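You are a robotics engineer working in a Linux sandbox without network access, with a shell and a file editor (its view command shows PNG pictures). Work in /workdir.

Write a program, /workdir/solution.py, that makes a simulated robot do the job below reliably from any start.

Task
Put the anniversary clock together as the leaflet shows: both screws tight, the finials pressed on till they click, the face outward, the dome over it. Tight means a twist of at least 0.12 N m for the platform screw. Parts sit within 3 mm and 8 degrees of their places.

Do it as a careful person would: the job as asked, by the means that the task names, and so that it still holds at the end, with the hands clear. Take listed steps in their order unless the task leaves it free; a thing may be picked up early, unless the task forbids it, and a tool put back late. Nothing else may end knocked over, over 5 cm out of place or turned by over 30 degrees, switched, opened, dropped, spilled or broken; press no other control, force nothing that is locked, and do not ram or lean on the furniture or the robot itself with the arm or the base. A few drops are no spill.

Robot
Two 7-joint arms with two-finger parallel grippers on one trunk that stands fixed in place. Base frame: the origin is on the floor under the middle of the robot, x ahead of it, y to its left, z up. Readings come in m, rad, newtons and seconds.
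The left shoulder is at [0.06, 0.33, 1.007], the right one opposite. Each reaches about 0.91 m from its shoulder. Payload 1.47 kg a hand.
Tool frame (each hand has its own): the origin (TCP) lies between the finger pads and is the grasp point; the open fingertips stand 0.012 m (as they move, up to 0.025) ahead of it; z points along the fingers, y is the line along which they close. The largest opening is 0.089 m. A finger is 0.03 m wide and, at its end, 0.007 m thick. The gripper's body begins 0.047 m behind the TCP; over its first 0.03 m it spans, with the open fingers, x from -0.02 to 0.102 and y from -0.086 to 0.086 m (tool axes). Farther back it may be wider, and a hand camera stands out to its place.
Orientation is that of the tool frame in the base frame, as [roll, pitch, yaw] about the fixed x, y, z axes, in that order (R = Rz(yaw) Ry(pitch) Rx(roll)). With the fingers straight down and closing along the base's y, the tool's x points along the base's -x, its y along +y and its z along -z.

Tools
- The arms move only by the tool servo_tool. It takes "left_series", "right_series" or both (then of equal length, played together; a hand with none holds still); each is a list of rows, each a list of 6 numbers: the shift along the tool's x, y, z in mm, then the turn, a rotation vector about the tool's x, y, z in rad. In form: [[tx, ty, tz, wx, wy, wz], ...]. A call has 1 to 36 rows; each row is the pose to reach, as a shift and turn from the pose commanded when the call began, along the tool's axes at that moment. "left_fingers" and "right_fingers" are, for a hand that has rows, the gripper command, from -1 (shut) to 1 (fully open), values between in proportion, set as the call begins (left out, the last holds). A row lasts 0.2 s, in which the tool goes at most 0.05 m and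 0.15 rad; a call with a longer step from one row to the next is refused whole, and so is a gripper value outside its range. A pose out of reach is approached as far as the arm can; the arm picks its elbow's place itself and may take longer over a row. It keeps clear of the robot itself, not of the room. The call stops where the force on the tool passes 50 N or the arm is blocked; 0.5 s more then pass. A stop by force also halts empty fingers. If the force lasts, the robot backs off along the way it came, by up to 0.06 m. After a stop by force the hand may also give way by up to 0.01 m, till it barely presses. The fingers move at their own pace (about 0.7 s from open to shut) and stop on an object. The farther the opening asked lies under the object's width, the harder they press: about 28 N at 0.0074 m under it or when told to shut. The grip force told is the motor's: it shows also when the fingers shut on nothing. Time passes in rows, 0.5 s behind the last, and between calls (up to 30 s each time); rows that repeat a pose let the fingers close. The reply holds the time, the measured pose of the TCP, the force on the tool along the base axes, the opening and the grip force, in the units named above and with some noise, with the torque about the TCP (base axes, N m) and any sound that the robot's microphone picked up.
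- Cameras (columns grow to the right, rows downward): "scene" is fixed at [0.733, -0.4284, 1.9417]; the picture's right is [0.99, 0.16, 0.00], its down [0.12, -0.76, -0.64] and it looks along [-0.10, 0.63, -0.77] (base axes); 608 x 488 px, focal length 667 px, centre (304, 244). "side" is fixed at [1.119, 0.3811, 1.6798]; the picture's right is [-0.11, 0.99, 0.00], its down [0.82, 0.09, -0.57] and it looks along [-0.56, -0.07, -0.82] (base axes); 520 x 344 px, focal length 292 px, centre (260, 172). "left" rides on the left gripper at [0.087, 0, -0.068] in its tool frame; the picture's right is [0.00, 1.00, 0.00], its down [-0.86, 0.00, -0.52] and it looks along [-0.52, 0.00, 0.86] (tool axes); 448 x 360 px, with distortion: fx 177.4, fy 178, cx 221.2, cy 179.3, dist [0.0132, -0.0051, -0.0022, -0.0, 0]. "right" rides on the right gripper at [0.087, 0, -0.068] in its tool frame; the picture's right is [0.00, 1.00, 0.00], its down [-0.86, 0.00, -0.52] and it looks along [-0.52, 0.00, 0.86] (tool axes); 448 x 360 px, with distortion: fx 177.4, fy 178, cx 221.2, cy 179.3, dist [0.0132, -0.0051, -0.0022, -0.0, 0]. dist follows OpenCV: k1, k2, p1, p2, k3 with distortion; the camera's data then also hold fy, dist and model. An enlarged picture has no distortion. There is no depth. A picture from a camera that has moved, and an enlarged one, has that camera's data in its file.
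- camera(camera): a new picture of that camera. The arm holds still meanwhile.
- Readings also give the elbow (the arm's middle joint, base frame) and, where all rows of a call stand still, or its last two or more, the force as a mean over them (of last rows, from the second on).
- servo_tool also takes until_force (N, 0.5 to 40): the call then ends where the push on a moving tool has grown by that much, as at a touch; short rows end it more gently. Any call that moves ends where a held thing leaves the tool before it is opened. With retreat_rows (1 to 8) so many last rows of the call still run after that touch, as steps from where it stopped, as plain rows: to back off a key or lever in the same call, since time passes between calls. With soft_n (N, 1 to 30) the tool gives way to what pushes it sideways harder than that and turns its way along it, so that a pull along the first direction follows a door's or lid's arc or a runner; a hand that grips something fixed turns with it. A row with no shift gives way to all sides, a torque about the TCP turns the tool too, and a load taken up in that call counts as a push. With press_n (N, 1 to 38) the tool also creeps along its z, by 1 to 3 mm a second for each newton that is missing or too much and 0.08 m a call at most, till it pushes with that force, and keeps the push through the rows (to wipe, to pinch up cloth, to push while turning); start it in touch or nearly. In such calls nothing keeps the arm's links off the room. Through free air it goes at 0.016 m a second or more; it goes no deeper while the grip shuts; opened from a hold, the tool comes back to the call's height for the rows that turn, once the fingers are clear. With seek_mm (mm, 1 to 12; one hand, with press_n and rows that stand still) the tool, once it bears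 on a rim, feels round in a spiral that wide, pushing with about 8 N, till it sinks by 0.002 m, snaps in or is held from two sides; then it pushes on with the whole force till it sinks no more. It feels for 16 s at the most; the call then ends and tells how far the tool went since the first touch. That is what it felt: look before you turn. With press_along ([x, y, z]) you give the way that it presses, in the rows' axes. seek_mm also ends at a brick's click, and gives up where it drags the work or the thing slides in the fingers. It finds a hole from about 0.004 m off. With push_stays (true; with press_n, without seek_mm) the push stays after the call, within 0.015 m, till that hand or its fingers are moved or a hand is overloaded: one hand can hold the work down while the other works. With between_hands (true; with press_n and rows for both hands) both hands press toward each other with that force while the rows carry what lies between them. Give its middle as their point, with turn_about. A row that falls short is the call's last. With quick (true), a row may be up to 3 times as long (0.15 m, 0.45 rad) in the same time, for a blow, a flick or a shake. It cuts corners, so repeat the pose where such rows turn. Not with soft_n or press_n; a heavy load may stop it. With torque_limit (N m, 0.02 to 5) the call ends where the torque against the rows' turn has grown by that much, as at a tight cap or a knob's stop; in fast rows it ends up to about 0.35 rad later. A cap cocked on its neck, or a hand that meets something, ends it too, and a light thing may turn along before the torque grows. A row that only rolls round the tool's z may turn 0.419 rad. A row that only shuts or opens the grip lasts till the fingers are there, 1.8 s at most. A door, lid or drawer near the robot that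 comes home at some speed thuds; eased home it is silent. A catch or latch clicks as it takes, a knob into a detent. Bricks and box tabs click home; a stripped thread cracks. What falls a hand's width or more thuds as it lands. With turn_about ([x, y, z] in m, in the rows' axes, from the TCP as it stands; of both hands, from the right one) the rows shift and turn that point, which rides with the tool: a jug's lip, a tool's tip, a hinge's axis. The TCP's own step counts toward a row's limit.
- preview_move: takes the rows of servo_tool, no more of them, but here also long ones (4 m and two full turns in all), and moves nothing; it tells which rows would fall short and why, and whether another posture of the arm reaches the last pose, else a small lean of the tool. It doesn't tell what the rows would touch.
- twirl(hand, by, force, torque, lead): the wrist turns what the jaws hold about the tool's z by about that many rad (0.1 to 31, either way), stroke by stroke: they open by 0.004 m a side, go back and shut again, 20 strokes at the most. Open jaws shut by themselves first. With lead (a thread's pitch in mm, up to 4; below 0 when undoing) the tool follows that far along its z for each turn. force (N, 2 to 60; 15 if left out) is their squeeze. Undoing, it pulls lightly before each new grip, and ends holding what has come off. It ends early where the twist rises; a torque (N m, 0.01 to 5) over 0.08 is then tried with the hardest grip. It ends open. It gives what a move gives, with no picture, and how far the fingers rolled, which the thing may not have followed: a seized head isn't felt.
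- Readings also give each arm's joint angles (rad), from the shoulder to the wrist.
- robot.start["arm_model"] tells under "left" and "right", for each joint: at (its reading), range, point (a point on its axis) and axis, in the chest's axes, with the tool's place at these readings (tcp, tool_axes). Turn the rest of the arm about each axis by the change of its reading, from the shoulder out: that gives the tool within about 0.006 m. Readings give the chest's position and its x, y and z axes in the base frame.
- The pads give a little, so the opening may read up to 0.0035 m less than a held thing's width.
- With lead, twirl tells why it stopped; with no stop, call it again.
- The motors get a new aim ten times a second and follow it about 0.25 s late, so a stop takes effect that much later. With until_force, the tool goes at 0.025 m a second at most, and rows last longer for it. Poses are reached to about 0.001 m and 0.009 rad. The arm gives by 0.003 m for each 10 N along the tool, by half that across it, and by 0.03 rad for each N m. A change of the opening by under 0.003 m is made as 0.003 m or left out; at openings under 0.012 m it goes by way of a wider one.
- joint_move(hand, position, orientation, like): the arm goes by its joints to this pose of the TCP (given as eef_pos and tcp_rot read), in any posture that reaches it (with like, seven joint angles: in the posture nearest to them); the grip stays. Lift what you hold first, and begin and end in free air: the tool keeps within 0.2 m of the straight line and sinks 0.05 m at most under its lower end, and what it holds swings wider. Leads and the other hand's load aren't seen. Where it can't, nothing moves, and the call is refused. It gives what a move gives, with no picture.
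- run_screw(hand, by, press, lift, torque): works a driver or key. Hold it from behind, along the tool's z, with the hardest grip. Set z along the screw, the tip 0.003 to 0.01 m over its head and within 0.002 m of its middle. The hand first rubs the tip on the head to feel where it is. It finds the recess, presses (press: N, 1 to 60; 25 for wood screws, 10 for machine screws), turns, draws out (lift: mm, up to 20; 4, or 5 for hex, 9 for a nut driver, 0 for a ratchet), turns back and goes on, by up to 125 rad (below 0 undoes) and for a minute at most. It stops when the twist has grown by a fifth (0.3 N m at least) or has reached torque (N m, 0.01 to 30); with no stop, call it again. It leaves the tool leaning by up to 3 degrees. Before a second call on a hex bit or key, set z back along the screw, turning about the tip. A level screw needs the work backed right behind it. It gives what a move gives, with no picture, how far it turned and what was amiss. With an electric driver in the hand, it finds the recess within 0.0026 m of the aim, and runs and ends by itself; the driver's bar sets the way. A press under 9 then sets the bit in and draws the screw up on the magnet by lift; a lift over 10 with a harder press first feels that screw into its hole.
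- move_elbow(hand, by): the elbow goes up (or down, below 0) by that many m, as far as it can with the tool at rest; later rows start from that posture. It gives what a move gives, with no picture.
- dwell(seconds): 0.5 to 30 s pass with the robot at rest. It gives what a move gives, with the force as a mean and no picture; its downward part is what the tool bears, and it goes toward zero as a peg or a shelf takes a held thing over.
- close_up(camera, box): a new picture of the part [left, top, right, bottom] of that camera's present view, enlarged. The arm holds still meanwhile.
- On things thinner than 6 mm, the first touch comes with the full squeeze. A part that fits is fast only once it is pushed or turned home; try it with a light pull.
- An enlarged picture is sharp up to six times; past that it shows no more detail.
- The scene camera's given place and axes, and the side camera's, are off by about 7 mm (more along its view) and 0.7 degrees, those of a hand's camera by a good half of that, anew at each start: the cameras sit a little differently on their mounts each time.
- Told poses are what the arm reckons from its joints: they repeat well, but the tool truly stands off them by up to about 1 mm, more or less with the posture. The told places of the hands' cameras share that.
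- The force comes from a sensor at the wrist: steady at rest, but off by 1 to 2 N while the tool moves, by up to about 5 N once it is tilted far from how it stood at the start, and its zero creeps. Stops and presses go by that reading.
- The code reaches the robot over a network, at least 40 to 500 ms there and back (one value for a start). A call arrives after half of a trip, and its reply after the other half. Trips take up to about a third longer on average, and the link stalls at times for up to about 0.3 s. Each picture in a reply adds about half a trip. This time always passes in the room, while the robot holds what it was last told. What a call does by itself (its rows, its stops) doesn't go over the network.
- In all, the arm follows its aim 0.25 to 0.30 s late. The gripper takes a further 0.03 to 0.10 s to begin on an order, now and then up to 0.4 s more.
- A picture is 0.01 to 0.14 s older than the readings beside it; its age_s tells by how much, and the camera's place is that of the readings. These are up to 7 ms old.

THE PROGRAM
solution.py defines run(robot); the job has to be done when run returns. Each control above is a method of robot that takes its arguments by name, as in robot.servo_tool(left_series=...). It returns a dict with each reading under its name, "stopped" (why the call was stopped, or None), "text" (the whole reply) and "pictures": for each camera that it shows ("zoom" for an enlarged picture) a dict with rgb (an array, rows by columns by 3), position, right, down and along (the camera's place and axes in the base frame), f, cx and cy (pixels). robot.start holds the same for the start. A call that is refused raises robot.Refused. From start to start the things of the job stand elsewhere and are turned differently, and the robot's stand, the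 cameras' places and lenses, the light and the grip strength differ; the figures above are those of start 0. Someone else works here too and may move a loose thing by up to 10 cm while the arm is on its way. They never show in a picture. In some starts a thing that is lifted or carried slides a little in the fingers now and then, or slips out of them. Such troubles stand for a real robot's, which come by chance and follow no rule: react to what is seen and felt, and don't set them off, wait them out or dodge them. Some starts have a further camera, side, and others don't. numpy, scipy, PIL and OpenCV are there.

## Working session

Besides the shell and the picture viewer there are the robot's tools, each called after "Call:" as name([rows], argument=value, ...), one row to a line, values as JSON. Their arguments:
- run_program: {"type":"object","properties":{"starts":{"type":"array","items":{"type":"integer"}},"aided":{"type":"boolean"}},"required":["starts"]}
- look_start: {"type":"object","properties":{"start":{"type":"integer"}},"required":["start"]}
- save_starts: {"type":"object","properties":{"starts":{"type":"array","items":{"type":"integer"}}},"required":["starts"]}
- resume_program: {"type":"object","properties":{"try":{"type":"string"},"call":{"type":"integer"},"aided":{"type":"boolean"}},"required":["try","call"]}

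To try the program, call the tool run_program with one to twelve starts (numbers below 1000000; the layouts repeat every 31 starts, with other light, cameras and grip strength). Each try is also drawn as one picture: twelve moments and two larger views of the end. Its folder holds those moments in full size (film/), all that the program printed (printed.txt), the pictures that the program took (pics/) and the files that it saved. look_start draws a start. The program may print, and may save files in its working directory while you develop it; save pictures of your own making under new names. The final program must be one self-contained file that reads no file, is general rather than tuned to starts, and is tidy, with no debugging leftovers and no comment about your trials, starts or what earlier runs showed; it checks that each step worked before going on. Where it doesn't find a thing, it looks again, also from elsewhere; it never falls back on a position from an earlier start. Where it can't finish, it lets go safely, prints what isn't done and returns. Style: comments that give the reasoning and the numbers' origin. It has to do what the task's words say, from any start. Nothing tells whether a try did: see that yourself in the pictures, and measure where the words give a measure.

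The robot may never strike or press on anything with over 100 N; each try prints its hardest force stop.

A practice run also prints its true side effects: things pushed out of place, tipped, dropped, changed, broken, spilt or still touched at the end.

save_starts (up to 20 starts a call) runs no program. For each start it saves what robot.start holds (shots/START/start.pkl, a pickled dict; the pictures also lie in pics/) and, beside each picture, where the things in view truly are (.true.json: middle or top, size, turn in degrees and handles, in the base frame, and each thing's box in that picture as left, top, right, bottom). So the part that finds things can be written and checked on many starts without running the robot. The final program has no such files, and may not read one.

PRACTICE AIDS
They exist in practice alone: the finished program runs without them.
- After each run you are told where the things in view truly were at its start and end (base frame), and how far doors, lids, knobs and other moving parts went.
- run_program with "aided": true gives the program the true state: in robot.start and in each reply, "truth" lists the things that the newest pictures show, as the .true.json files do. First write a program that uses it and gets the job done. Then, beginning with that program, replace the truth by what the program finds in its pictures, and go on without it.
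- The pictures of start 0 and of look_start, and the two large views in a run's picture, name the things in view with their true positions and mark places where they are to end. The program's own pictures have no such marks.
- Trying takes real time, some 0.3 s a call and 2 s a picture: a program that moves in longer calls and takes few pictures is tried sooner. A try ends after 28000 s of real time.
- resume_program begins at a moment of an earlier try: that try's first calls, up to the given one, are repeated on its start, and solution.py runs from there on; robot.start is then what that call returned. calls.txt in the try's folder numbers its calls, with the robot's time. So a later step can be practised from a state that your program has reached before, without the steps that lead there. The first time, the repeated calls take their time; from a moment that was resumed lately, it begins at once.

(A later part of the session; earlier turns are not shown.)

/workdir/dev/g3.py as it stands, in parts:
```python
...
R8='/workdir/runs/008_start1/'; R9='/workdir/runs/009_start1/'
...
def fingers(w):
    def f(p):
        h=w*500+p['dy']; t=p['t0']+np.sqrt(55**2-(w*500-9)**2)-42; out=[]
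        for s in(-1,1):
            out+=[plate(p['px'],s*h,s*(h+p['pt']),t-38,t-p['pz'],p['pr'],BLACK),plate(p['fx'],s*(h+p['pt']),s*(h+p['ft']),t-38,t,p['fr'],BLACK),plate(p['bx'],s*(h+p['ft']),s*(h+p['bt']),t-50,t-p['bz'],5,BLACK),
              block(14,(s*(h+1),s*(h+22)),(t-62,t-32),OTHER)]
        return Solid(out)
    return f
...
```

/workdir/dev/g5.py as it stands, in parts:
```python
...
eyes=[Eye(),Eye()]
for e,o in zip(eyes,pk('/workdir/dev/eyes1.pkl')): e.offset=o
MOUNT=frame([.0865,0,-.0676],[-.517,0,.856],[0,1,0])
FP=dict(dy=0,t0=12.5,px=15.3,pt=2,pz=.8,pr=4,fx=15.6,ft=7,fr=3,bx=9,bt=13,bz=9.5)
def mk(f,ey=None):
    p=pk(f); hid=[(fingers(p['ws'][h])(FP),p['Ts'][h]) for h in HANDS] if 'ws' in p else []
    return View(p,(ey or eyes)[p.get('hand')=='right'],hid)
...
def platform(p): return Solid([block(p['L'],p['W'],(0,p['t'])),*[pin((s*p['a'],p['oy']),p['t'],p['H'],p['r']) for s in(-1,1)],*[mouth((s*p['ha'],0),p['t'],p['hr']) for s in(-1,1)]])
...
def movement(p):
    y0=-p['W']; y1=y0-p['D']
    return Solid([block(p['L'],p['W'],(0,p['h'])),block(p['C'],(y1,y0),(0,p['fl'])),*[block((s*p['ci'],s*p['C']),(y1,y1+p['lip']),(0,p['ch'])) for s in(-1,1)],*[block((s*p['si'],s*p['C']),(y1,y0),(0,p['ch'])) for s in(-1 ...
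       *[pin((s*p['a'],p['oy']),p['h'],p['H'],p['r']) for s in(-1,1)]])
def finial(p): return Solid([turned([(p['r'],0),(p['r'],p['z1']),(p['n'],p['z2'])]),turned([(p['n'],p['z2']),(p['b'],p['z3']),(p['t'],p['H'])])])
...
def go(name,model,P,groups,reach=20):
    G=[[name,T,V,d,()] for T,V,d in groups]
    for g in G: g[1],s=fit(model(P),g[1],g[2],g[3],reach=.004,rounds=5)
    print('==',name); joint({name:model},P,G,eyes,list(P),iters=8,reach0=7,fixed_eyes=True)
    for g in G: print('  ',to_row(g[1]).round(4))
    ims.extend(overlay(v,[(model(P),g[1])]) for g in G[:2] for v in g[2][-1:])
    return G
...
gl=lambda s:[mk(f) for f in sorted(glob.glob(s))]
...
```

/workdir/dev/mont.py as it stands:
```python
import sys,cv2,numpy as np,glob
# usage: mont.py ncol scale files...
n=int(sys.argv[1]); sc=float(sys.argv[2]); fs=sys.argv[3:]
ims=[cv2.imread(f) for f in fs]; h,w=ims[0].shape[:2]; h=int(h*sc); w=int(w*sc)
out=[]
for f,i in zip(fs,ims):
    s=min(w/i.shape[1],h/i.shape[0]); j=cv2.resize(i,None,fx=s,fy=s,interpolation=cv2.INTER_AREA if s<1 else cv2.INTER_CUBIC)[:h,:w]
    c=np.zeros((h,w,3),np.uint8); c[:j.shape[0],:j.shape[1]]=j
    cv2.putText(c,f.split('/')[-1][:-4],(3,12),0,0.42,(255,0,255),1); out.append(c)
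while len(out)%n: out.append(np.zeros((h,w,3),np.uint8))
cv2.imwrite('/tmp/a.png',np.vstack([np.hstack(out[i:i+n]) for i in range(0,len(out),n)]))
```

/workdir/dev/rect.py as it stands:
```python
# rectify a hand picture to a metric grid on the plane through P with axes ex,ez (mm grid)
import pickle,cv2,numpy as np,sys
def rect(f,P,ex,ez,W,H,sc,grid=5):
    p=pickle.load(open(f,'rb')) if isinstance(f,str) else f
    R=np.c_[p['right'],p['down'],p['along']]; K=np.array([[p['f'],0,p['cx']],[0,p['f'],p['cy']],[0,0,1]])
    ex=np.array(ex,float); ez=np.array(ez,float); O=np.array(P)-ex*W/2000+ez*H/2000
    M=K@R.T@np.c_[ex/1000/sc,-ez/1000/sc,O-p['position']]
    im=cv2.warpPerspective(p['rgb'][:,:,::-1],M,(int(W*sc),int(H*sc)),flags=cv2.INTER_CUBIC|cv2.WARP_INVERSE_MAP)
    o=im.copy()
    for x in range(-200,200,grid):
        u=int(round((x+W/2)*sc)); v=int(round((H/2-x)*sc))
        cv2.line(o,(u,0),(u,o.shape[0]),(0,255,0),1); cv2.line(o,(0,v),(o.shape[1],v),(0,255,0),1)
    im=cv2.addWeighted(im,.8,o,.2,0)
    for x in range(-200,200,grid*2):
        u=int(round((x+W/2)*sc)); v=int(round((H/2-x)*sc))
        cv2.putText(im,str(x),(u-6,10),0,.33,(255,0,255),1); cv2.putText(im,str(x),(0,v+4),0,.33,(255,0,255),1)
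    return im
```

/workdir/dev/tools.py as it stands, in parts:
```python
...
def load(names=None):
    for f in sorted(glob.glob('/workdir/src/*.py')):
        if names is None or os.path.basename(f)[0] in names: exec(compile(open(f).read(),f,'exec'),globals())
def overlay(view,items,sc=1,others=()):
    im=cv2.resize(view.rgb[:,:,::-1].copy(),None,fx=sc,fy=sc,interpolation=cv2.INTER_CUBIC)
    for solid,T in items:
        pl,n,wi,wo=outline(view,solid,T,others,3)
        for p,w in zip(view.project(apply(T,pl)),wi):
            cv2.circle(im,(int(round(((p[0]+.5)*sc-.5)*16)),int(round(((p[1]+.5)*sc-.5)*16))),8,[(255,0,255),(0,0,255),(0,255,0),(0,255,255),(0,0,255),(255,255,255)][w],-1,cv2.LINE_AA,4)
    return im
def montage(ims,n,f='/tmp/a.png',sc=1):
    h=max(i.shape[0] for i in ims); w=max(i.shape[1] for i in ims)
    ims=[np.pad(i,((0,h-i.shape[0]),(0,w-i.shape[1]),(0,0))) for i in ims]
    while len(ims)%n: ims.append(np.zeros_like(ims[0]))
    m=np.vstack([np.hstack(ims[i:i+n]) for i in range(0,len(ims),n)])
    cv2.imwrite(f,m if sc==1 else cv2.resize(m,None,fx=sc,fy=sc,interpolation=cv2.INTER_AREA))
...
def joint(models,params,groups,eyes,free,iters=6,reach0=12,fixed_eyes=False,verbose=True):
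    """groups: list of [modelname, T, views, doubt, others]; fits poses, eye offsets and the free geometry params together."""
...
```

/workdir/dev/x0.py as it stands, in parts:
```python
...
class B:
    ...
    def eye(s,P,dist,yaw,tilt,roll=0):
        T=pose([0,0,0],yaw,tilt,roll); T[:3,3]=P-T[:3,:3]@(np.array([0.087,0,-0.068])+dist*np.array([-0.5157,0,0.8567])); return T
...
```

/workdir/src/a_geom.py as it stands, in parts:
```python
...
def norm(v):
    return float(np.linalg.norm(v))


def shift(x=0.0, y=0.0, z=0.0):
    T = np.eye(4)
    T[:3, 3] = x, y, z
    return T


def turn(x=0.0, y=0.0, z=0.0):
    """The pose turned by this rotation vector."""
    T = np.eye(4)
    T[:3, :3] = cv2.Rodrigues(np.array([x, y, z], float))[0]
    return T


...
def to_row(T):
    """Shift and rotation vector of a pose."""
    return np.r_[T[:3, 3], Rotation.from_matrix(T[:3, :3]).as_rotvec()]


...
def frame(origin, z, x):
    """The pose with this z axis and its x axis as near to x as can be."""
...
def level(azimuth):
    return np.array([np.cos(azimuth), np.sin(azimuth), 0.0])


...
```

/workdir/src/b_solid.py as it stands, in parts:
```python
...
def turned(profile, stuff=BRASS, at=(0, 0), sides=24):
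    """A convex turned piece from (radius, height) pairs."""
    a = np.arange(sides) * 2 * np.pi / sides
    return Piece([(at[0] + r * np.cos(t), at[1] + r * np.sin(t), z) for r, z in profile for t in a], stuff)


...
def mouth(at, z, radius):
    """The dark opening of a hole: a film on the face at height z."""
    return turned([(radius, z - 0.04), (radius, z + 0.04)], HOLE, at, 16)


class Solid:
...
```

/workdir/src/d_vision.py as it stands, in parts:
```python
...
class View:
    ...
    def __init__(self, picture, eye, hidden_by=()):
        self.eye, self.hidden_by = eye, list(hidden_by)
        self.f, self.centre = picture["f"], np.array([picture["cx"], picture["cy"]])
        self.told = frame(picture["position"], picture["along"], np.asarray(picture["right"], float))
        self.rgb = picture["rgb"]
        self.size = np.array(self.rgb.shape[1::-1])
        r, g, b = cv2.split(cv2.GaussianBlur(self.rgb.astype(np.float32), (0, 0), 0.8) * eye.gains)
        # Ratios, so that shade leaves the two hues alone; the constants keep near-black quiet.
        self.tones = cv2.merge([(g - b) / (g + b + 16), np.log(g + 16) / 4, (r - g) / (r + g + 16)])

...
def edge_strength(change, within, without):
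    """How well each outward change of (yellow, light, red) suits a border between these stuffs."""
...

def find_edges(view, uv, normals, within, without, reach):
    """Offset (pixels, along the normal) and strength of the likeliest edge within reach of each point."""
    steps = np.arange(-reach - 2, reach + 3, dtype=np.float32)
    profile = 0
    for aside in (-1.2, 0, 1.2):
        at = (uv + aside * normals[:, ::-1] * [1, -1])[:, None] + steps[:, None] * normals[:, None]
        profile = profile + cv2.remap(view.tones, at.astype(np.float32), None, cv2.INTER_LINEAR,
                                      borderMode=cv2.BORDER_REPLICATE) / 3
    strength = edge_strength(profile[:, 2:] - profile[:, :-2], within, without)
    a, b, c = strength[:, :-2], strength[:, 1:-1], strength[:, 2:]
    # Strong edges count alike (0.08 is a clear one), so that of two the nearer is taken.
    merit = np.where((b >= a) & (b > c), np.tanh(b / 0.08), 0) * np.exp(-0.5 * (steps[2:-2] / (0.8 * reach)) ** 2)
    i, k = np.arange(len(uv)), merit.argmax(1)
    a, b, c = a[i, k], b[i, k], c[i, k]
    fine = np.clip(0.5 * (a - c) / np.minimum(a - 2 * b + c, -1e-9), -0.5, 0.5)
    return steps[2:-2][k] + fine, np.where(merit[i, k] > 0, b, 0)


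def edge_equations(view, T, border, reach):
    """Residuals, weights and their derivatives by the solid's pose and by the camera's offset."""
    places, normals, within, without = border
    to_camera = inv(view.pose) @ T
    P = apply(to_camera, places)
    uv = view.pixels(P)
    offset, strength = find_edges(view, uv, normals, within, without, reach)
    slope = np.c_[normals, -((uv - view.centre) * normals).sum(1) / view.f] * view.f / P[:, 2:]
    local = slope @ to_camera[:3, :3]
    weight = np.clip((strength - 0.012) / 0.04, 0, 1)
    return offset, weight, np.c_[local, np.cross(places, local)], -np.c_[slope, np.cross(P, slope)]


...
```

```bash
cd /workdir; cat > /tmp/t.py <<'E'
exec(open('/workdir/dev/g5.py').read().split("if __name__=='__main__':\n  go")[0])
import json
SH=dict(l=np.array([.06,.33]),r=np.array([.06,-.33]))
for s in range(20):
    T={}
    for f in glob.glob('shots/%d/pics/*.true.json'%s):
        d=json.load(open(f)); d=d if isinstance(d,list) else d.get('things',d)
        for t in d: T.setdefault(t['name'],{})[tuple(t['centre'])]=t
    b=list(T['clock base'].values())[0]; c=np.array(b['centre'][:2]); u=level(np.radians(b['yaw']))[:2]
    st=pk('shots/%d/start.pkl'%s)
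    print(s,c,b['yaw'],' L',[round(norm(c+k*.042*u-SH['l']),3) for k in(-1,1)],' R',[round(norm(c+k*.042*u-SH['r']),3) for k in(-1,1)], st['chest position'],
      [(n[:8],t['centre'][:2],t['size'][:2],t['yaw']) for n in T if 'board' in n for t in T[n].values()], [(t['centre'][:2],t['tilt']) for t in T.get('platform screw',{}).values()])
print(set(T))
E
python /tmp/t.py
cat > /tmp/t2.py <<'E'
exec(open('/workdir/dev/g5.py').read().split("if __name__=='__main__':\n  go")[0])
exec(open('/workdir/dev/rect.py').read())
def fix(f):
    p=pk(f); v=mk(f); T=v.pose; p=dict(p); p['position']=T[:3,3]; p['right'],p['down'],p['along']=T[:3,:3].T; return p
montage([rect(fix(R8+'boardl.pkl'),[.68,.39,.748],[0,-1,0],[1,0,0],290,290,3,10),rect(fix(R8+'boardr.pkl'),[.68,-.22,.748],[0,-1,0],[1,0,0],290,290,3,10)],2)
E
python /tmp/t2.py
```

```text
0 [0.452 0.395] -159.0  L [0.439, 0.356]  R [0.857, 0.793] [0.0, 0.0001, 1.0069] [('pendulum', [0.286, 0.674], [0.27, 0.26], -42.0)] [([0.802, 0.119], 180)]
1 [0.605 0.03 ] 75.0  L [0.633, 0.613]  R [0.622, 0.685] [-0.0002, -0.0, 1.0071] [] [([0.58, -0.229], 0), ([0.539, -0.291], 0)]
2 [0.605 0.125] -167.0  L [0.618, 0.548]  R [0.748, 0.673] [-0.0001, 0.0001, 1.007] [] [([0.689, -0.109], 0), ([0.579, -0.091], 180)]
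3 [0.602 0.036] 95.0  L [0.641, 0.594]  R [0.635, 0.675] [0.0001, 0.0001, 1.0068] [] [([0.576, -0.088], 0), ([0.58, -0.312], 46)]
4 [0.669 0.175] 78.0  L [0.631, 0.628]  R [0.759, 0.824] [0.0, -0.0, 1.0069] [] [([0.671, -0.247], 0)]
5 [0.642 0.078] -54.0  L [0.598, 0.671]  R [0.711, 0.713] [-0.0001, 0.0, 1.007] [] [([0.542, -0.329], 0), ([0.632, -0.152], 0)]
6 [0.684 0.076] 23.0  L [0.645, 0.704]  R [0.703, 0.786] [-0.0, 0.0001, 1.0071] [] [([0.572, -0.366], 0)]
7 [0.654 0.115] -79.0  L [0.611, 0.654]  R [0.761, 0.725] [0.0001, -0.0001, 1.007] [] [([0.757, -0.149], 0), ([0.587, -0.105], 45)]
8 [0.643 0.107] 91.0  L [0.641, 0.61]  R [0.705, 0.754] [0.0002, 0.0, 1.0068] [] [([0.718, -0.371], 180), ([0.565, -0.368], 0)]
9 [0.647 0.076] -40.0  L [0.599, 0.68]  R [0.704, 0.726] [0.0001, 0.0002, 1.0071] [] [([0.593, -0.372], 180), ([0.745, -0.365], 0)]
10 [0.597 0.064] -109.0  L [0.595, 0.606]  R [0.701, 0.632] [0.0001, -0.0002, 1.0071] [] [([0.668, -0.074], 20), ([0.678, -0.346], 0)]
11 [0.606 0.07 ] 94.0  L [0.626, 0.585]  R [0.655, 0.7] [0.0001, -0.0001, 1.007] [] [([0.545, -0.268], 180)]
12 [0.656 0.072] 108.0  L [0.678, 0.622]  R [0.708, 0.732] [-0.0001, 0.0001, 1.0069] [] [([0.568, -0.073], 0), ([0.667, -0.076], 0)]
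13 [0.414 0.444] -156.0  L [0.414, 0.33]  R [0.883, 0.82] [-0.0001, -0.0002, 1.0071] [('pendulum', [0.276, 0.676], [0.27, 0.26], -45.0)] []
14 [0.642 0.1  ] -12.0  L [0.584, 0.667]  R [0.696, 0.752] [0.0001, 0.0001, 1.007] [] [([0.542, -0.167], 0), ([0.537, -0.211], 0)]
15 [0.628 0.097] 85.0  L [0.628, 0.603]  R [0.683, 0.739] [-0.0001, 0.0003, 1.007] [] [([0.536, -0.293], 46)]
16 [0.671 0.071] -78.0  L [0.64, 0.689]  R [0.747, 0.717] [0.0001, -0.0001, 1.0072] [] [([0.572, -0.362], 0)]
17 [0.649 0.085] -135.0  L [0.655, 0.623]  R [0.762, 0.679] [-0.0001, -0.0001, 1.007] [] [([0.544, -0.099], 180), ([0.578, -0.365], 46)]
18 [0.425 0.481] -109.0  L [0.424, 0.369]  R [0.931, 0.848] [-0.0001, 0.0001, 1.0071] [('pendulum', [0.225, 0.715], [0.27, 0.26], -43.0)] [([0.647, 0.125], 0), ([0.591, 0.388], 0)]
19 [0.672 0.095] -2.0  L [0.616, 0.695]  R [0.712, 0.779] [-0.0, 0.0002, 1.0071] [] [([0.594, -0.353], 0), ([0.565, -0.378], 180)]
{'pendulum', 'platform', 'platform screw', 'pillar', 'clock face', 'clock movement', 'clear dome', 'finial', 'pendulum weight', 'clock base'}
```

View /tmp/a.png

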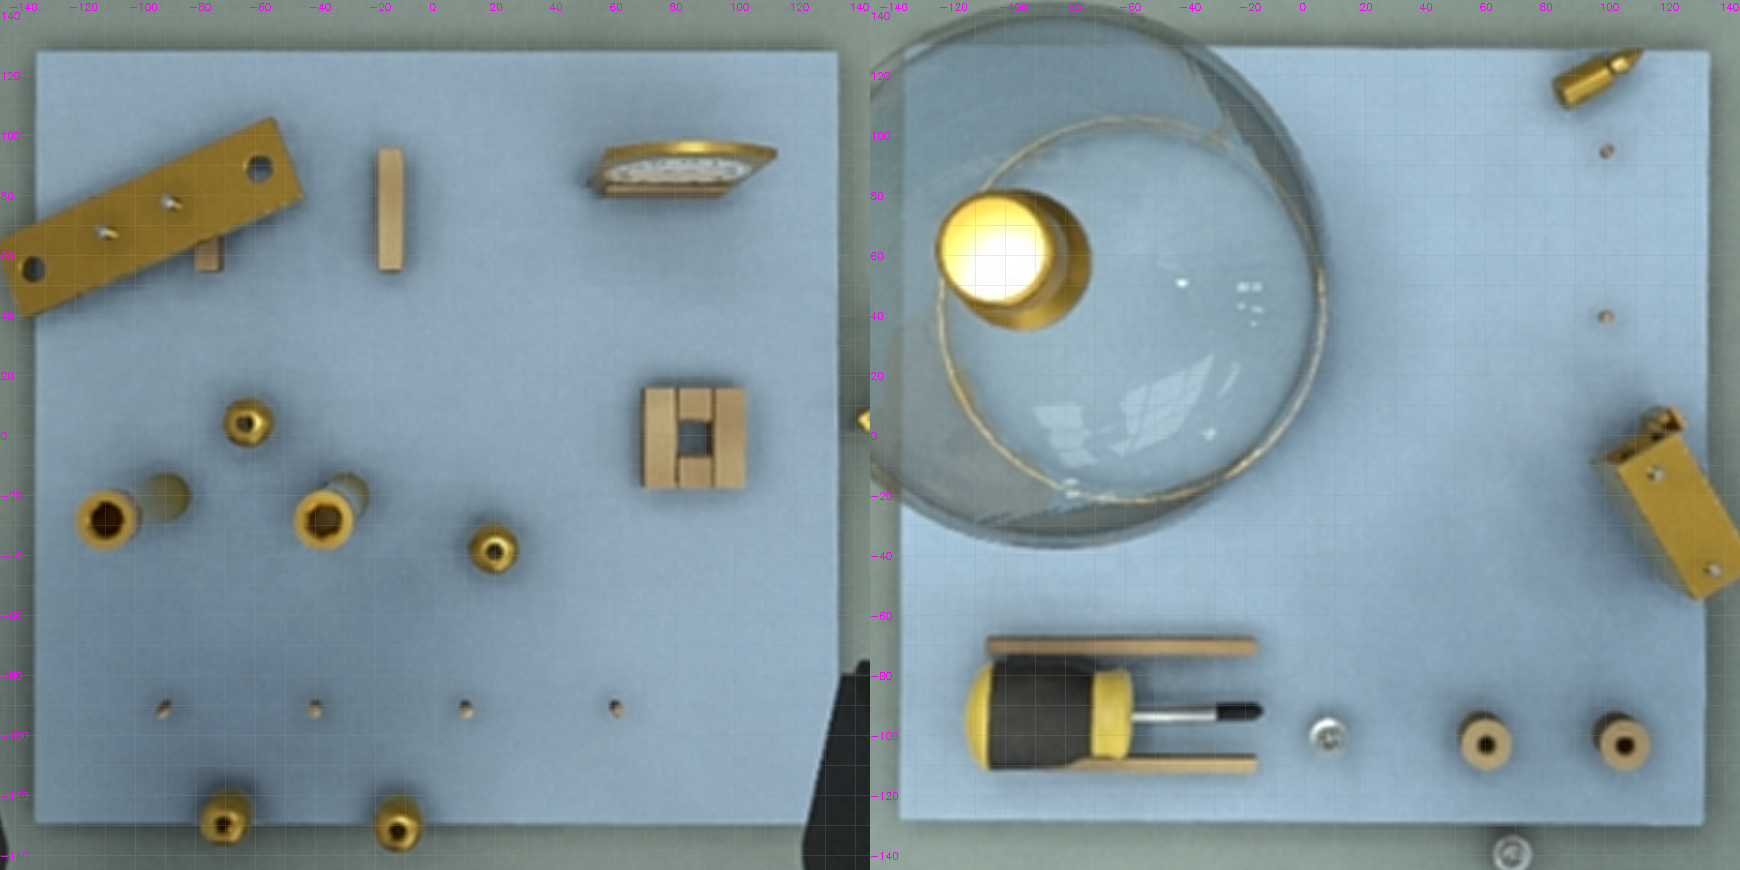

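```bash
cd /workdir; python dev/mont.py 4 1 runs/008_start1/movement?.png runs/010_start12/movement[0-3].png runs/010_start12/movement_own.png runs/008_start1/finial?.png runs/010_start12/dome?.png  runs/010_start12/base[01].png runs/008_start1/face0.png
```

```text
(no output)
```

View /tmp/a.png

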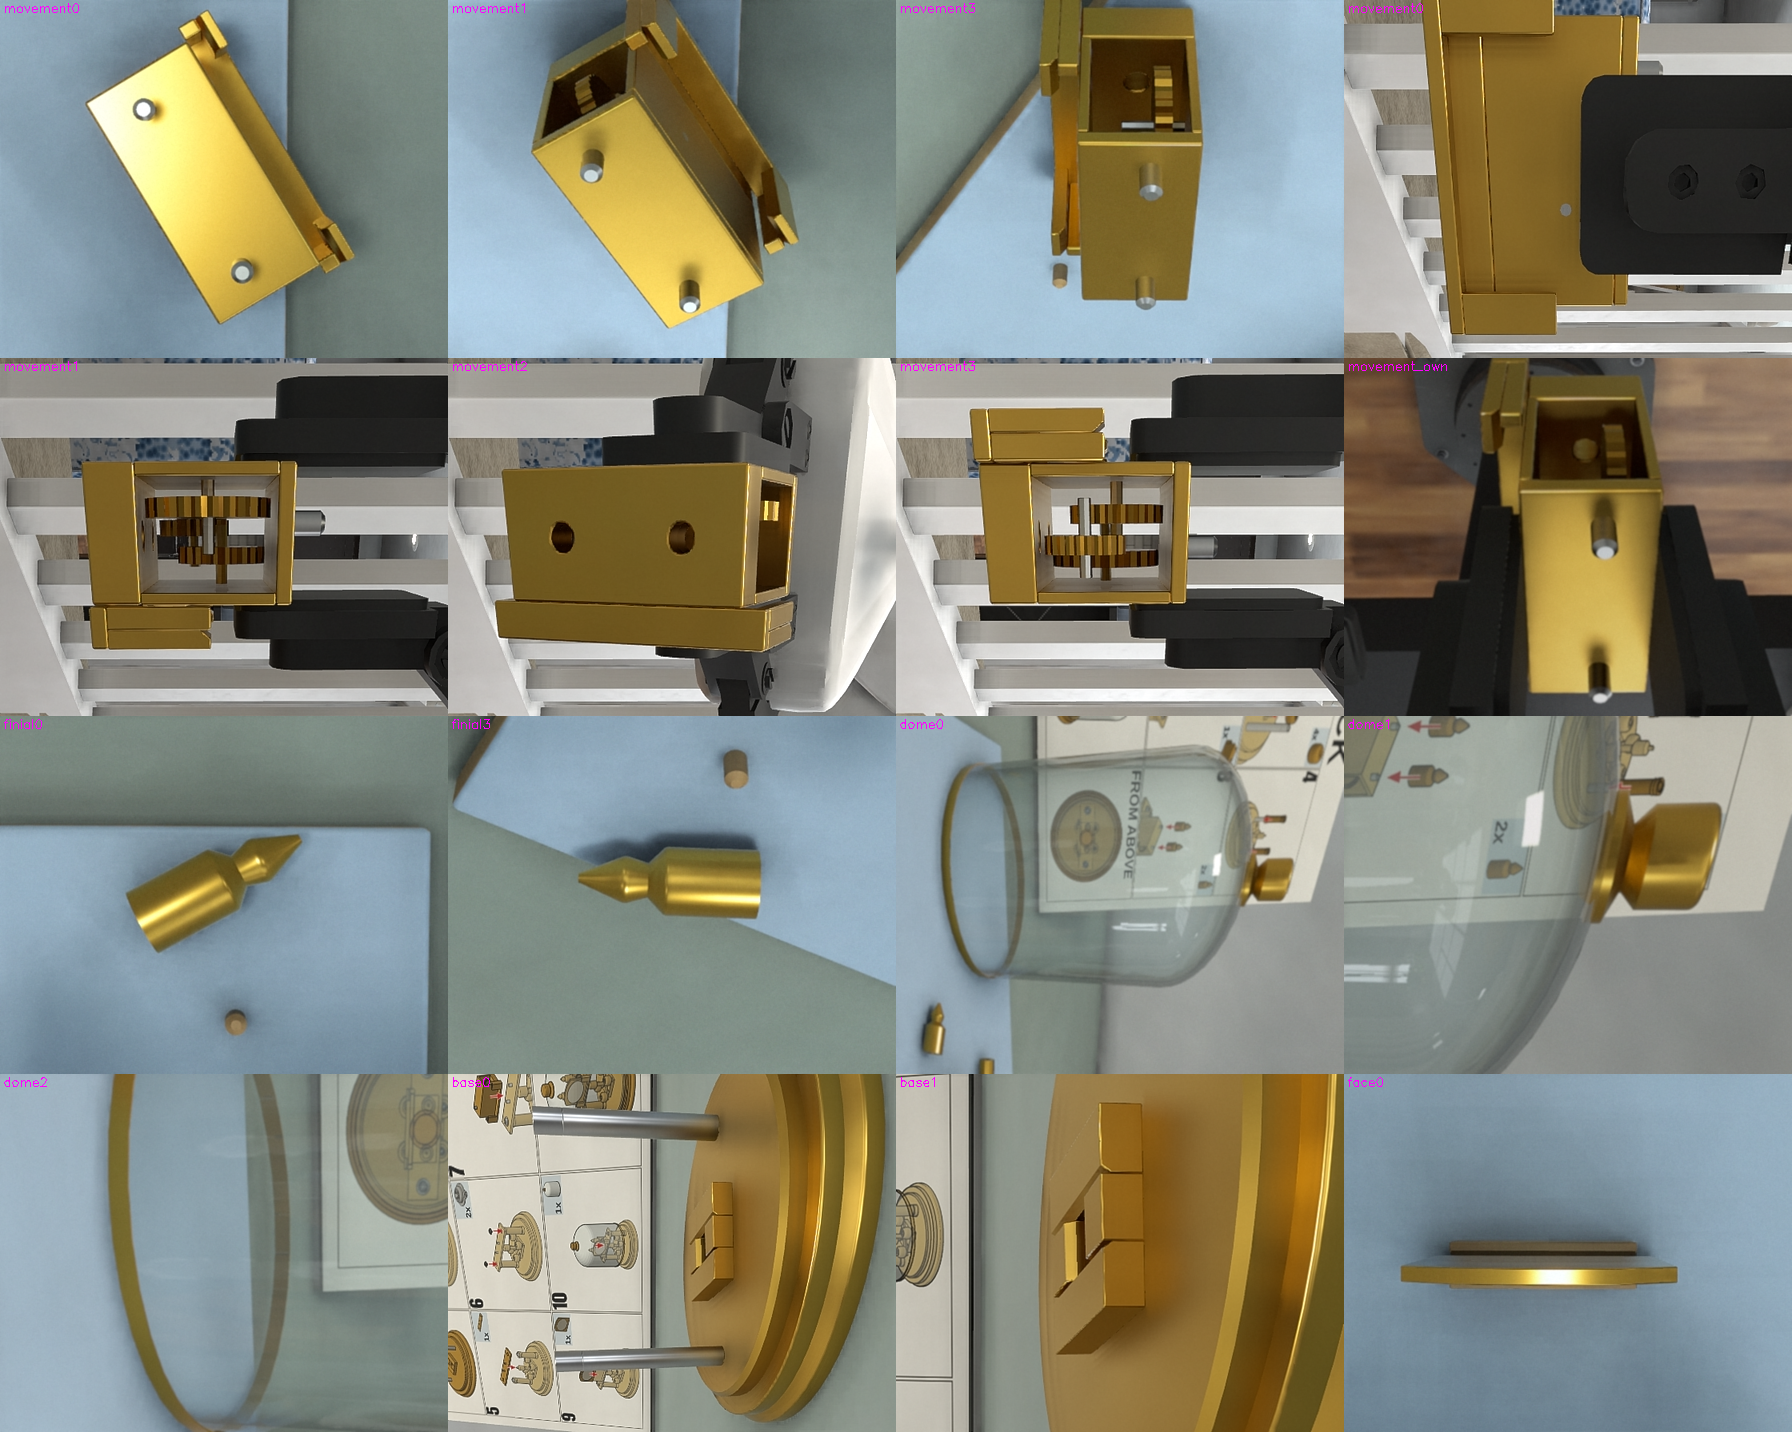

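```bash
cd /workdir; cat > dev/g6.py <<'E'
exec(open('/workdir/dev/g5.py').read().split("if __name__=='__main__':\n  go")[0])
def screw(p): return Solid([turned([(p['sr'],0),(p['sr'],p['z1'])],STEEL),turned([(p['fr'],p['z1']),(p['fr'],p['z2'])],STEEL),turned([(p['hr'],p['z2']),(p['hr'],p['z3']),(p['tr'],p['H'])],STEEL)])
if __name__=='__main__':
  P=dict(top=95); T=shift(.605,.03,.7395)@turn(z=np.radians(74.5))
  V=gl(R8+'call*.pkl'); W=gl(R8+'calr*.pkl')
  G=[['b',T,V,FLAT,()],['b',T,W,FLAT,()]]; M={'b':base}
  for v in V+W: v.hidden_by=[]
  for f in sorted(glob.glob(R8+'fing*.pkl')):
      p=pk(f); v=mk(f); v.hidden_by=[]; M[f]=(lambda w:lambda q:fingers(w)(FP))(p['w']); G.append([f,p['T'],[v],np.array([1e-4]*3+[1e-3]*3),()])
  joint(M,P,G,eyes,['top'],iters=8,reach0=10)
  for g in G[:2]: print(to_row(g[1]))
  pickle.dump([e.offset for e in eyes],open('/workdir/dev/eyes1b.pkl','wb'))
  PM=dict(L=23,W=11,h=36,D=7,C=28.5,fl=3,ci=21.5,si=25.5,lip=3,ch=21.5,a=17,oy=0,H=42,r=1.9)
  V=gl(R8+'movement?.pkl')
  T=shift(.659,-.34,.748)@turn(z=np.radians(31))@shift(0,.0035,0)
  ims+=[overlay(v,[(movement(PM),T)]) for v in V]
  T,s=fit(movement(PM),T,V,FLAT,reach=.002); print(to_row(T),s)
  ims+=[overlay(v,[(movement(PM),T)]) for v in V]
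  PF=dict(r=5.9,z1=16,n=2.4,z2=19,b=4,z3=22.5,t=.5,H=31)
  V=gl(R8+'finial?.pkl'); T=frame([.8,-.317,.754],level(np.radians(-61)),UP)@shift(0,0,-.0155)
  T,s=fit(finial(PF),T,V,FREE,reach=.002); print(T.round(4),s)
  ims+=[overlay(v,[(finial(PF),T)]) for v in V]
  montage(ims,4)
E
python dev/g6.py
```

```text
median |res| px 0.40 n 7114
 eye [ 4.84 -2.25 -5.29  4.77  0.32 -2.57] sd [0.08 0.07 0.06 0.26 0.28 0.59]
 eye [-1.24  0.35 -3.72 -4.43  8.66 -3.89] sd [0.08 0.07 0.07 0.26 0.29 0.62]
  top=94.07(0.08)
[0.6046411  0.02990867 0.74051903 0.00002458 0.00003339 1.30677005]
[ 0.60515697  0.02985922  0.74105786 -0.00000686  0.00003032  1.30466218]
[ 0.65711447 -0.33687487  0.74771986  0.00001847  0.00000421  0.54537477] 0.4881889763779528
[[ 0.7604 -0.4476  0.4707  0.7932]
 [ 0.4035 -0.2423 -0.8823 -0.3036]
 [ 0.5089  0.8608 -0.0037  0.7537]
 [ 0.      0.      0.      1.    ]] 0.8736263736263736
```

View /tmp/a.png

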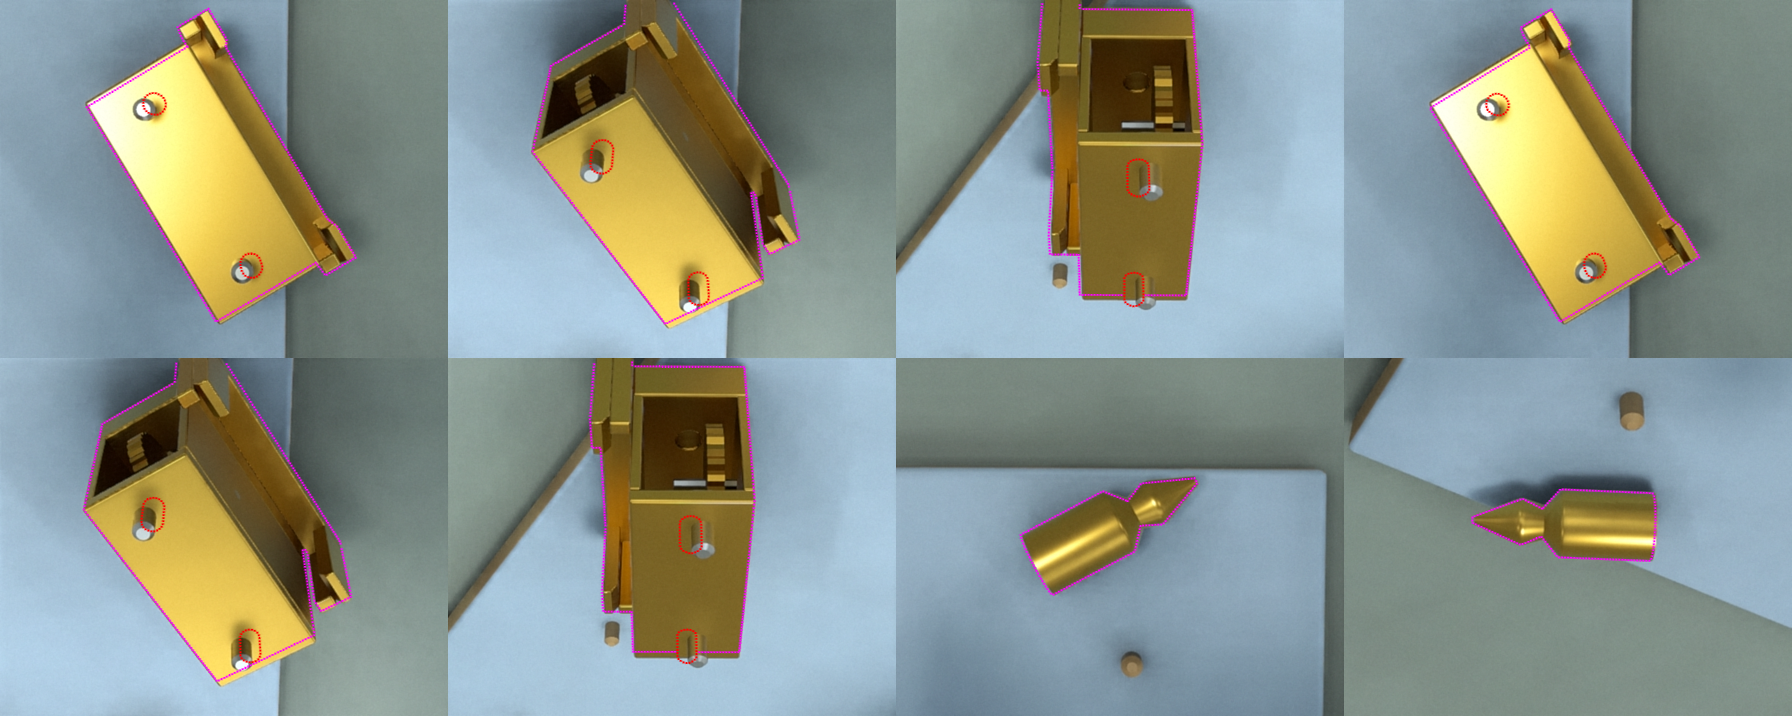

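```bash
cd /workdir; sed -i "s#pk('/workdir/dev/eyes1.pkl')): e.offset=o#pk('/workdir/dev/eyes1b.pkl')): e.offset=o#" dev/g5.py; cat > dev/g7.py <<'E'
exec(open('/workdir/dev/g6.py').read().split("if __name__=='__main__':\n  P=")[0])
exec(open('/workdir/dev/rect.py').read())
PM=dict(L=24,W=11,h=36,D=7,C=28.5,fl=3,ci=21.5,si=25.5,lip=3,ch=21.5,a=17,oy=2,H=42,r=1.9)
go('movement',movement,PM,[(shift(.6571,-.3369,.748)@turn(z=.545),gl(R8+'movement?.pkl'),FLAT)])
PF=dict(r=5.9,z1=16,n=2.4,z2=19,b=4,z3=22.5,t=.5,H=31)
go('finial',finial,PF,[(frame([.7932,-.3036,.7537],[.4707,-.8823,0],UP),gl(R8+'finial?.pkl'),FREE)])
PS=dict(sr=2,z1=3,fr=6,z2=4,hr=4.2,z3=7,tr=3.4,H=8)
V=gl(R8+'screw?.pkl'); G=go('screw',screw,PS,[(shift(.539,-.291,.7405),V,FLAT)])
ims+=[overlay(v,[(screw(PS),G[0][1])]) for v in V]
def fix(f):
    p=pk(f); v=mk(f); T=v.pose; p=dict(p); p['position']=T[:3,3]; p['right'],p['down'],p['along']=T[:3,:3].T; return p
montage([cv2.resize(i[110:250,140:315],(448,358),interpolation=cv2.INTER_CUBIC) if k>=2 else i for k,i in enumerate(ims)],4)
E
python dev/g7.py
```

```text
== movement
median |res| px 0.62 n 778
  L=23.75(0.04), W=10.69(0.02), h=35.85(0.11), D=7.05(0.05), C=28.15(0.08), fl=3.46(0.66), ci=20.63(0.20), si=27.60(0.27), lip=3.00(1.00), ch=21.11(0.16), a=16.91(0.05), oy=2.01(0.05), H=42.50(0.14), r=1.69(0.04)
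   [ 0.657  -0.3369  0.7487  0.      0.      0.5447]
== finial
median |res| px 0.32 n 228
  r=5.66(0.02), z1=16.09(0.75), n=2.38(0.55), z2=19.08(0.75), b=4.09(0.55), z3=22.58(0.94), t=0.65(0.62), H=30.68(0.16)
   [ 0.793  -0.3035  0.7537  1.5988  0.1867  0.5922]
== screw
median |res| px 0.78 n 256
  sr=2.00(1.00), z1=3.45(0.25), fr=6.09(0.03), z2=3.98(0.27), hr=4.53(0.19), z3=6.40(0.27), tr=3.10(0.73), H=7.63(0.68)
   [ 0.5389 -0.2912  0.741   0.     -0.     -0.044 ]
```

View /tmp/a.png

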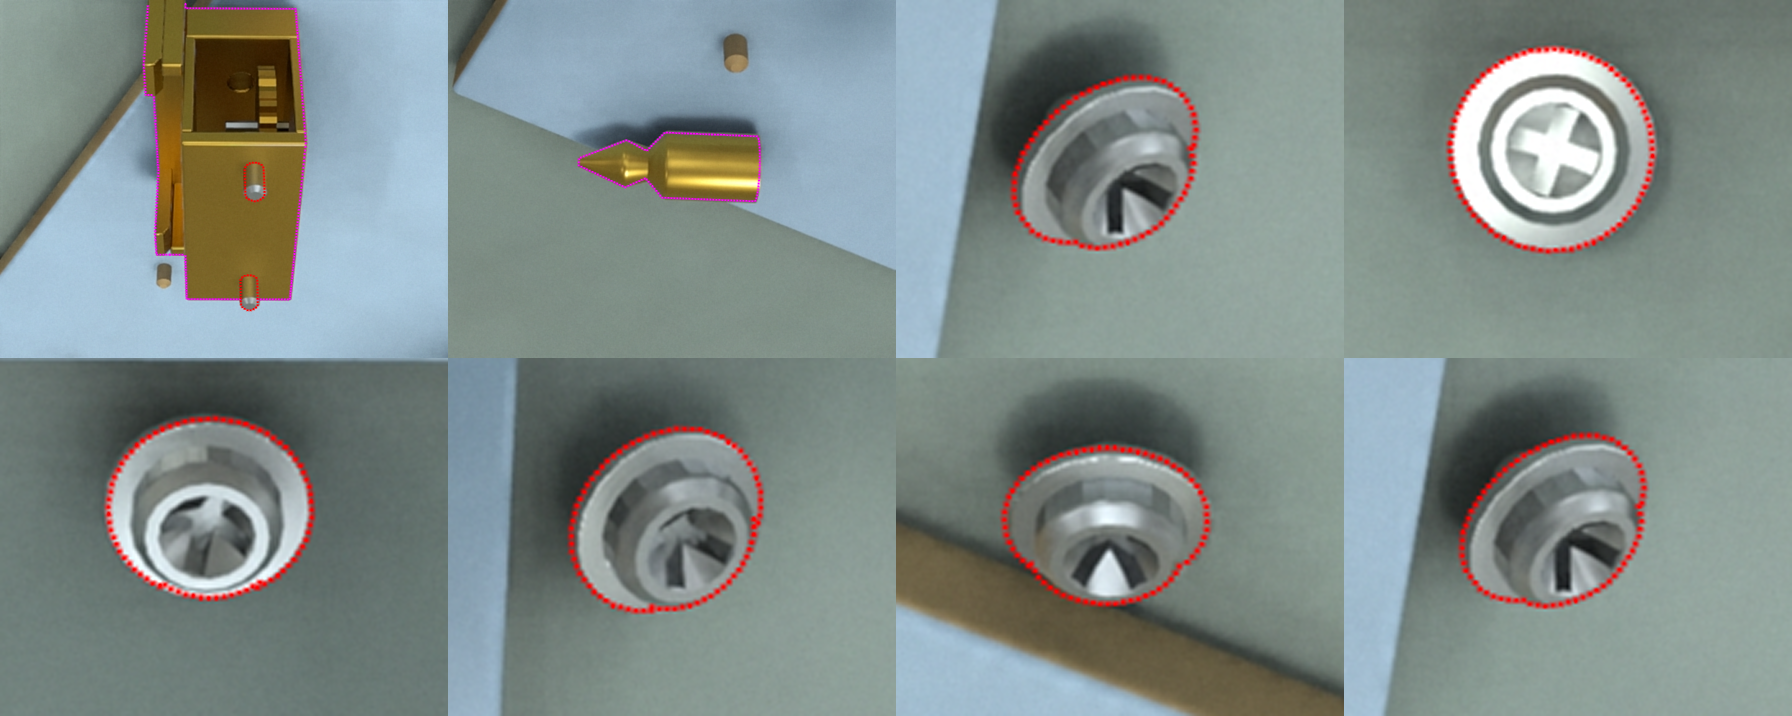

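```bash
cd /workdir; python - <<'E'
s=open('src/d_vision.py').read()
s=s.replace('''        r, g, b = cv2.split(cv2.GaussianBlur(self.rgb.astype(np.float32), (0, 0), 0.8) * eye.gains)
''','''        self.smooth = cv2.GaussianBlur(self.rgb.astype(np.float32), (0, 0), 0.8) * eye.gains
        r, g, b = cv2.split(self.smooth)
''')
a=s.index('def find_edges'); b=s.index('def edge_equations')
s=s[:a]+'''def changes_across(image, uv, normals, steps):
    """How the image changes along each normal at these steps (pixels), as a mean of three lanes."""
    steps = np.r_[steps[0] - 1, steps, steps[-1] + 1]
    profile = 0
    for aside in (-1.2, 0, 1.2):
        at = (uv + aside * normals[:, ::-1] * [1, -1])[:, None] + steps[:, None] * normals[:, None]
        profile = profile + cv2.remap(image, at.astype(np.float32), None, cv2.INTER_LINEAR,
                                      borderMode=cv2.BORDER_REPLICATE) / 3
    return profile[:, 2:] - profile[:, :-2]


def best_peak(strength, steps, merit):
    """Place (to a fraction of a step) and height of each row's peak of highest merit."""
    a, b, c = strength[:, :-2], strength[:, 1:-1], strength[:, 2:]
    merit = np.where((b >= a) & (b > c), merit[:, 1:-1], 0)
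    i, k = np.arange(len(strength)), merit.argmax(1)
    a, b, c = a[i, k], b[i, k], c[i, k]
    fine = np.clip(0.5 * (a - c) / np.minimum(a - 2 * b + c, -1e-9), -0.5, 0.5)
    return steps[1:-1][k] + fine, np.where(merit[i, k] > 0, b, 0)


def find_edges(view, uv, normals, within, without, reach):
    """Offset (pixels, along the normal) and strength of the likeliest edge within reach of each point."""
    steps = np.arange(-reach - 1, reach + 2.0)
    strength = edge_strength(changes_across(view.tones, uv, normals, steps), within, without)
    # Strong edges count alike (0.08 is a clear one), so that of two the nearer is taken.
    offset, strength = best_peak(strength, steps, np.tanh(strength / 0.08) * np.exp(-0.8 * (steps / reach) ** 2))
    # Ratios draw a blurred edge toward its dark side, so its exact place is taken from the plain
    # colours: for brass from the blue, of which brass has little in light and shade alike.
    steps = np.arange(-3.0, 4.0)
    change = changes_across(view.smooth, uv + offset[:, None] * normals, normals, steps)
    plain = np.where((within == BRASS)[:, None], change[..., 2], np.linalg.norm(change, axis=2))
    fine, height = best_peak(plain, steps, plain)
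    return offset + np.where(height > 4, fine, 0), strength


'''+s[b:]
open('src/d_vision.py','w').write(s)
E
python dev/g6.py; python dev/g7.py; python dev/g5.py 2>&1 | grep -v '^   \['
```

```text
median |res| px 0.42 n 7106
 eye [ 4.78 -2.13 -4.7   4.85  0.48 -2.85] sd [0.08 0.07 0.07 0.26 0.28 0.6 ]
 eye [-1.27  0.4  -3.12 -4.62  8.82 -4.31] sd [0.08 0.07 0.07 0.26 0.29 0.63]
  top=93.44(0.08)
[0.60462534 0.0298859  0.74128245 0.00002882 0.00004762 1.30622086]
[ 0.60516655  0.02985744  0.74175629 -0.00001215  0.00003406  1.30855068]
[ 0.65693984 -0.3369478   0.74823331  0.00001482  0.00000167  0.5463975 ] 0.5381026438569206
[[-0.0006 -0.8824  0.4705  0.7931]
 [ 0.0009 -0.4705 -0.8824 -0.3036]
 [ 1.     -0.0001  0.0011  0.7539]
 [ 0.      0.      0.      1.    ]] 0.7967914438502673
== movement
median |res| px 0.47 n 784
  L=23.84(0.03), W=10.83(0.02), h=35.81(0.11), D=6.90(0.05), C=28.15(0.08), fl=2.87(0.59), ci=20.49(0.20), si=26.40(0.24), lip=3.00(1.00), ch=21.12(0.16), a=16.87(0.05), oy=2.12(0.05), H=42.14(0.13), r=1.72(0.04)
   [ 0.6571 -0.3369  0.7489  0.      0.      0.5445]
== finial
median |res| px 0.51 n 229
  r=5.74(0.03), z1=16.08(0.74), n=2.56(0.45), z2=19.07(0.74), b=4.07(0.44), z3=22.49(0.87), t=0.86(0.41), H=30.78(0.18)
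   [ 0.7929 -0.3035  0.7541  1.4365 -1.3387  1.8406]
== screw
median |res| px 0.69 n 253
  sr=2.00(1.00), z1=3.36(0.26), fr=6.03(0.03), z2=3.98(0.28), hr=4.63(0.21), z3=6.12(0.27), tr=3.00(0.73), H=7.66(0.67)
   [ 0.5389 -0.2912  0.7412  0.     -0.     -0.1035]
== pend
median |res| px 0.29 n 1667
  f=4.87(0.03), fz=7.25(0.05), al=27.05(0.04), aw=2.73(0.02), az=9.64(0.04), sr=2.93(0.02), b0=33.66(0.63), b1=36.67(0.16), b2=52.44(0.24), b3=57.84(0.27), br=6.39(0.03), tr=1.48(0.09), H=62.20(0.15), pa=22.38(0.03), pt_=22.90(0.06), pr_=1.97(0.02)
== weight
median |res| px 0.21 n 273
  r0=5.00(0.06), r1=7.60(0.05), z1=2.72(0.13), r2=7.95(0.03), z2=5.17(0.73), H=15.56(0.10)
== pillar
median |res| px 0.11 n 522
  r=6.88(0.02), c=7.85(0.03), z1=4.01(0.34), z2=6.50(0.69), g=6.36(0.49), H=65.55(0.14)
== platform
median |res| px 0.29 n 499
  L=51.64(0.06), W=13.94(0.03), t=3.39(0.24), a=11.72(0.13), oy=0.10(0.12), H=11.86(0.34), r=1.71(0.09), ha=41.66(0.09), hr=4.58(0.06)
== face
median |res| px 0.25 n 287
  t=2.24(0.08), W=24.46(0.05), z1=48.57(0.30), x2=12.97(0.82), z2=55.10(0.51), H=57.02(0.42)
== movement
median |res| px 0.45 n 675
  L=23.84(0.03), W=10.84(0.02), h=35.83(0.11), D=6.89(0.05), C=28.15(0.08), fl=2.84(0.59), ci=20.48(0.20), si=26.39(0.24), lip=3.00(1.00), ch=21.16(0.16), a=18.04(0.12), oy=-0.19(0.16), H=42.57(0.26), r=1.65(0.13)
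== finial
median |res| px 0.41 n 230
  r=5.71(0.03), z1=16.12(0.75), n=2.43(0.55), z2=19.13(0.75), b=4.00(0.55), z3=22.06(0.96), t=0.92(0.60), H=30.93(0.18)
```

```bash
cd /workdir; cat > dev/g8.py <<'E'
exec(open('/workdir/dev/g6.py').read().split("if __name__=='__main__':\n  P=")[0])
def base(p):
    return Solid([turned([(p['R0'],0),(p['R0'],p['h0']),(p['R1'],p['h1'])],sides=96),turned([(p['R1'],8),(p['R1'],p['h2'])],sides=64),turned([(p['R2'],p['h2']),(p['R2'],p['h3']),(p['R3'],p['h4'])],sides=64),
      *[turned([(p['rr'],p['h4']),(p['rr'],p['top'])],STEEL,(s*42,0)) for s in (-1,1)],*[mouth((s*42,0),p['top'],p['mr']) for s in (-1,1)]])
if __name__=='__main__':
  P=dict(R0=70.5,h0=7,R1=66.5,h1=11,h2=17,R2=58.5,h3=24,R3=56.5,h4=26,rr=3.8,top=95,mr=2.4); free=list(P)
  P.update(FP); free+=[k for k in FP if k!='dy']
  T=shift(.6046,.0299,.740)@turn(z=1.306)
  V=gl(R8+'call*.pkl'); W=gl(R8+'calr*.pkl'); d=FLAT.copy(); d[2]=2e-4
  G=[['b',T,V,d,()],['b',T@shift(0,-.0005,0),W,d,()]]; M={'b':base}
  for v in V+W: v.hidden_by=[]
  for f in sorted(glob.glob(R8+'fing*.pkl')):
      p=pk(f); v=mk(f); v.hidden_by=[]; M[f]=fingers(p['w']); G.append([f,p['T'],[v],np.array([1e-4]*3+[1e-3]*3),()])
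  P.update(pt4=4,pH=13); free+=['pt4','pH']
  M['pl']=lambda p:platform(dict(L=52,W=14,t=p['pt4'],a=12,oy=0,H=p['pH'],r=1.8,ha=42,hr=4.6))
  T=shift(.751,.485,.762)@turn(z=np.radians(-68))@turn(y=-.17)@shift(0,0,-.0065); U=gl(R8+'platform?.pkl'); T,s=fit(M['pl'](P),T,U)
  G.append(['pl',T,U,FREE,()])
  M['mv']=lambda p:movement(dict(L=24,W=11,h=36,D=7,C=28.4,fl=3,ci=21,si=25.5,lip=3,ch=21.5,a=17,oy=2,H=42.5,r=1.8))
  G.append(['mv',shift(.6571,-.3369,.748)@turn(z=.545),gl(R8+'movement?.pkl'),FLAT,()])
  joint(M,P,G,eyes,free,iters=8,reach0=6)
  for g in G[:2]+G[-2:]: print(to_row(g[1]))
  pickle.dump([e.offset for e in eyes],open('/workdir/dev/eyes1b.pkl','wb'))
  montage([overlay(v,[(base(P),G[0][1])]) for v in V[:8]],4)
E
python dev/g8.py
```

```text
median |res| px 0.34 n 8854
 eye [ 4.77 -1.3  -6.58  8.19  0.61 -3.39] sd [0.07 0.11 0.11 0.36 0.25 0.55]
 eye [-1.33  1.29 -5.11 -1.16  8.89 -5.3 ] sd [0.05 0.1  0.1  0.34 0.21 0.53]
  R0=70.81(0.04), h0=5.68(0.30), R1=69.25(0.05), h1=11.00(1.00), h2=11.88(0.18), R2=61.69(0.50), h3=22.99(0.70), R3=56.50(1.00), h4=27.50(0.43), rr=3.94(0.02), top=95.24(0.15), mr=2.66(0.03), t0=11.44(0.28), px=14.69(0.05), pt=1.92(0.12), pz=1.14(0.28), pr=2.90(0.17), fx=15.84(0.05), ft=6.91(0.02), fr=3.68(0.39), bx=8.02(0.06), bt=13.75(0.03), bz=8.49(0.27), pt4=3.40(0.20), pH=12.00(0.28)
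[0.60467891 0.0298649  0.73977524 0.00000397 0.0000323  1.30700061]
[ 0.60519489  0.0298823   0.74037595 -0.00001978  0.00001056  1.30797139]
[ 0.75022894  0.48349893  0.75650165 -0.15108064 -0.1043814  -1.19553545]
[ 0.65694387 -0.33689217  0.74911387  0.00000485  0.0000022   0.54693241]
```

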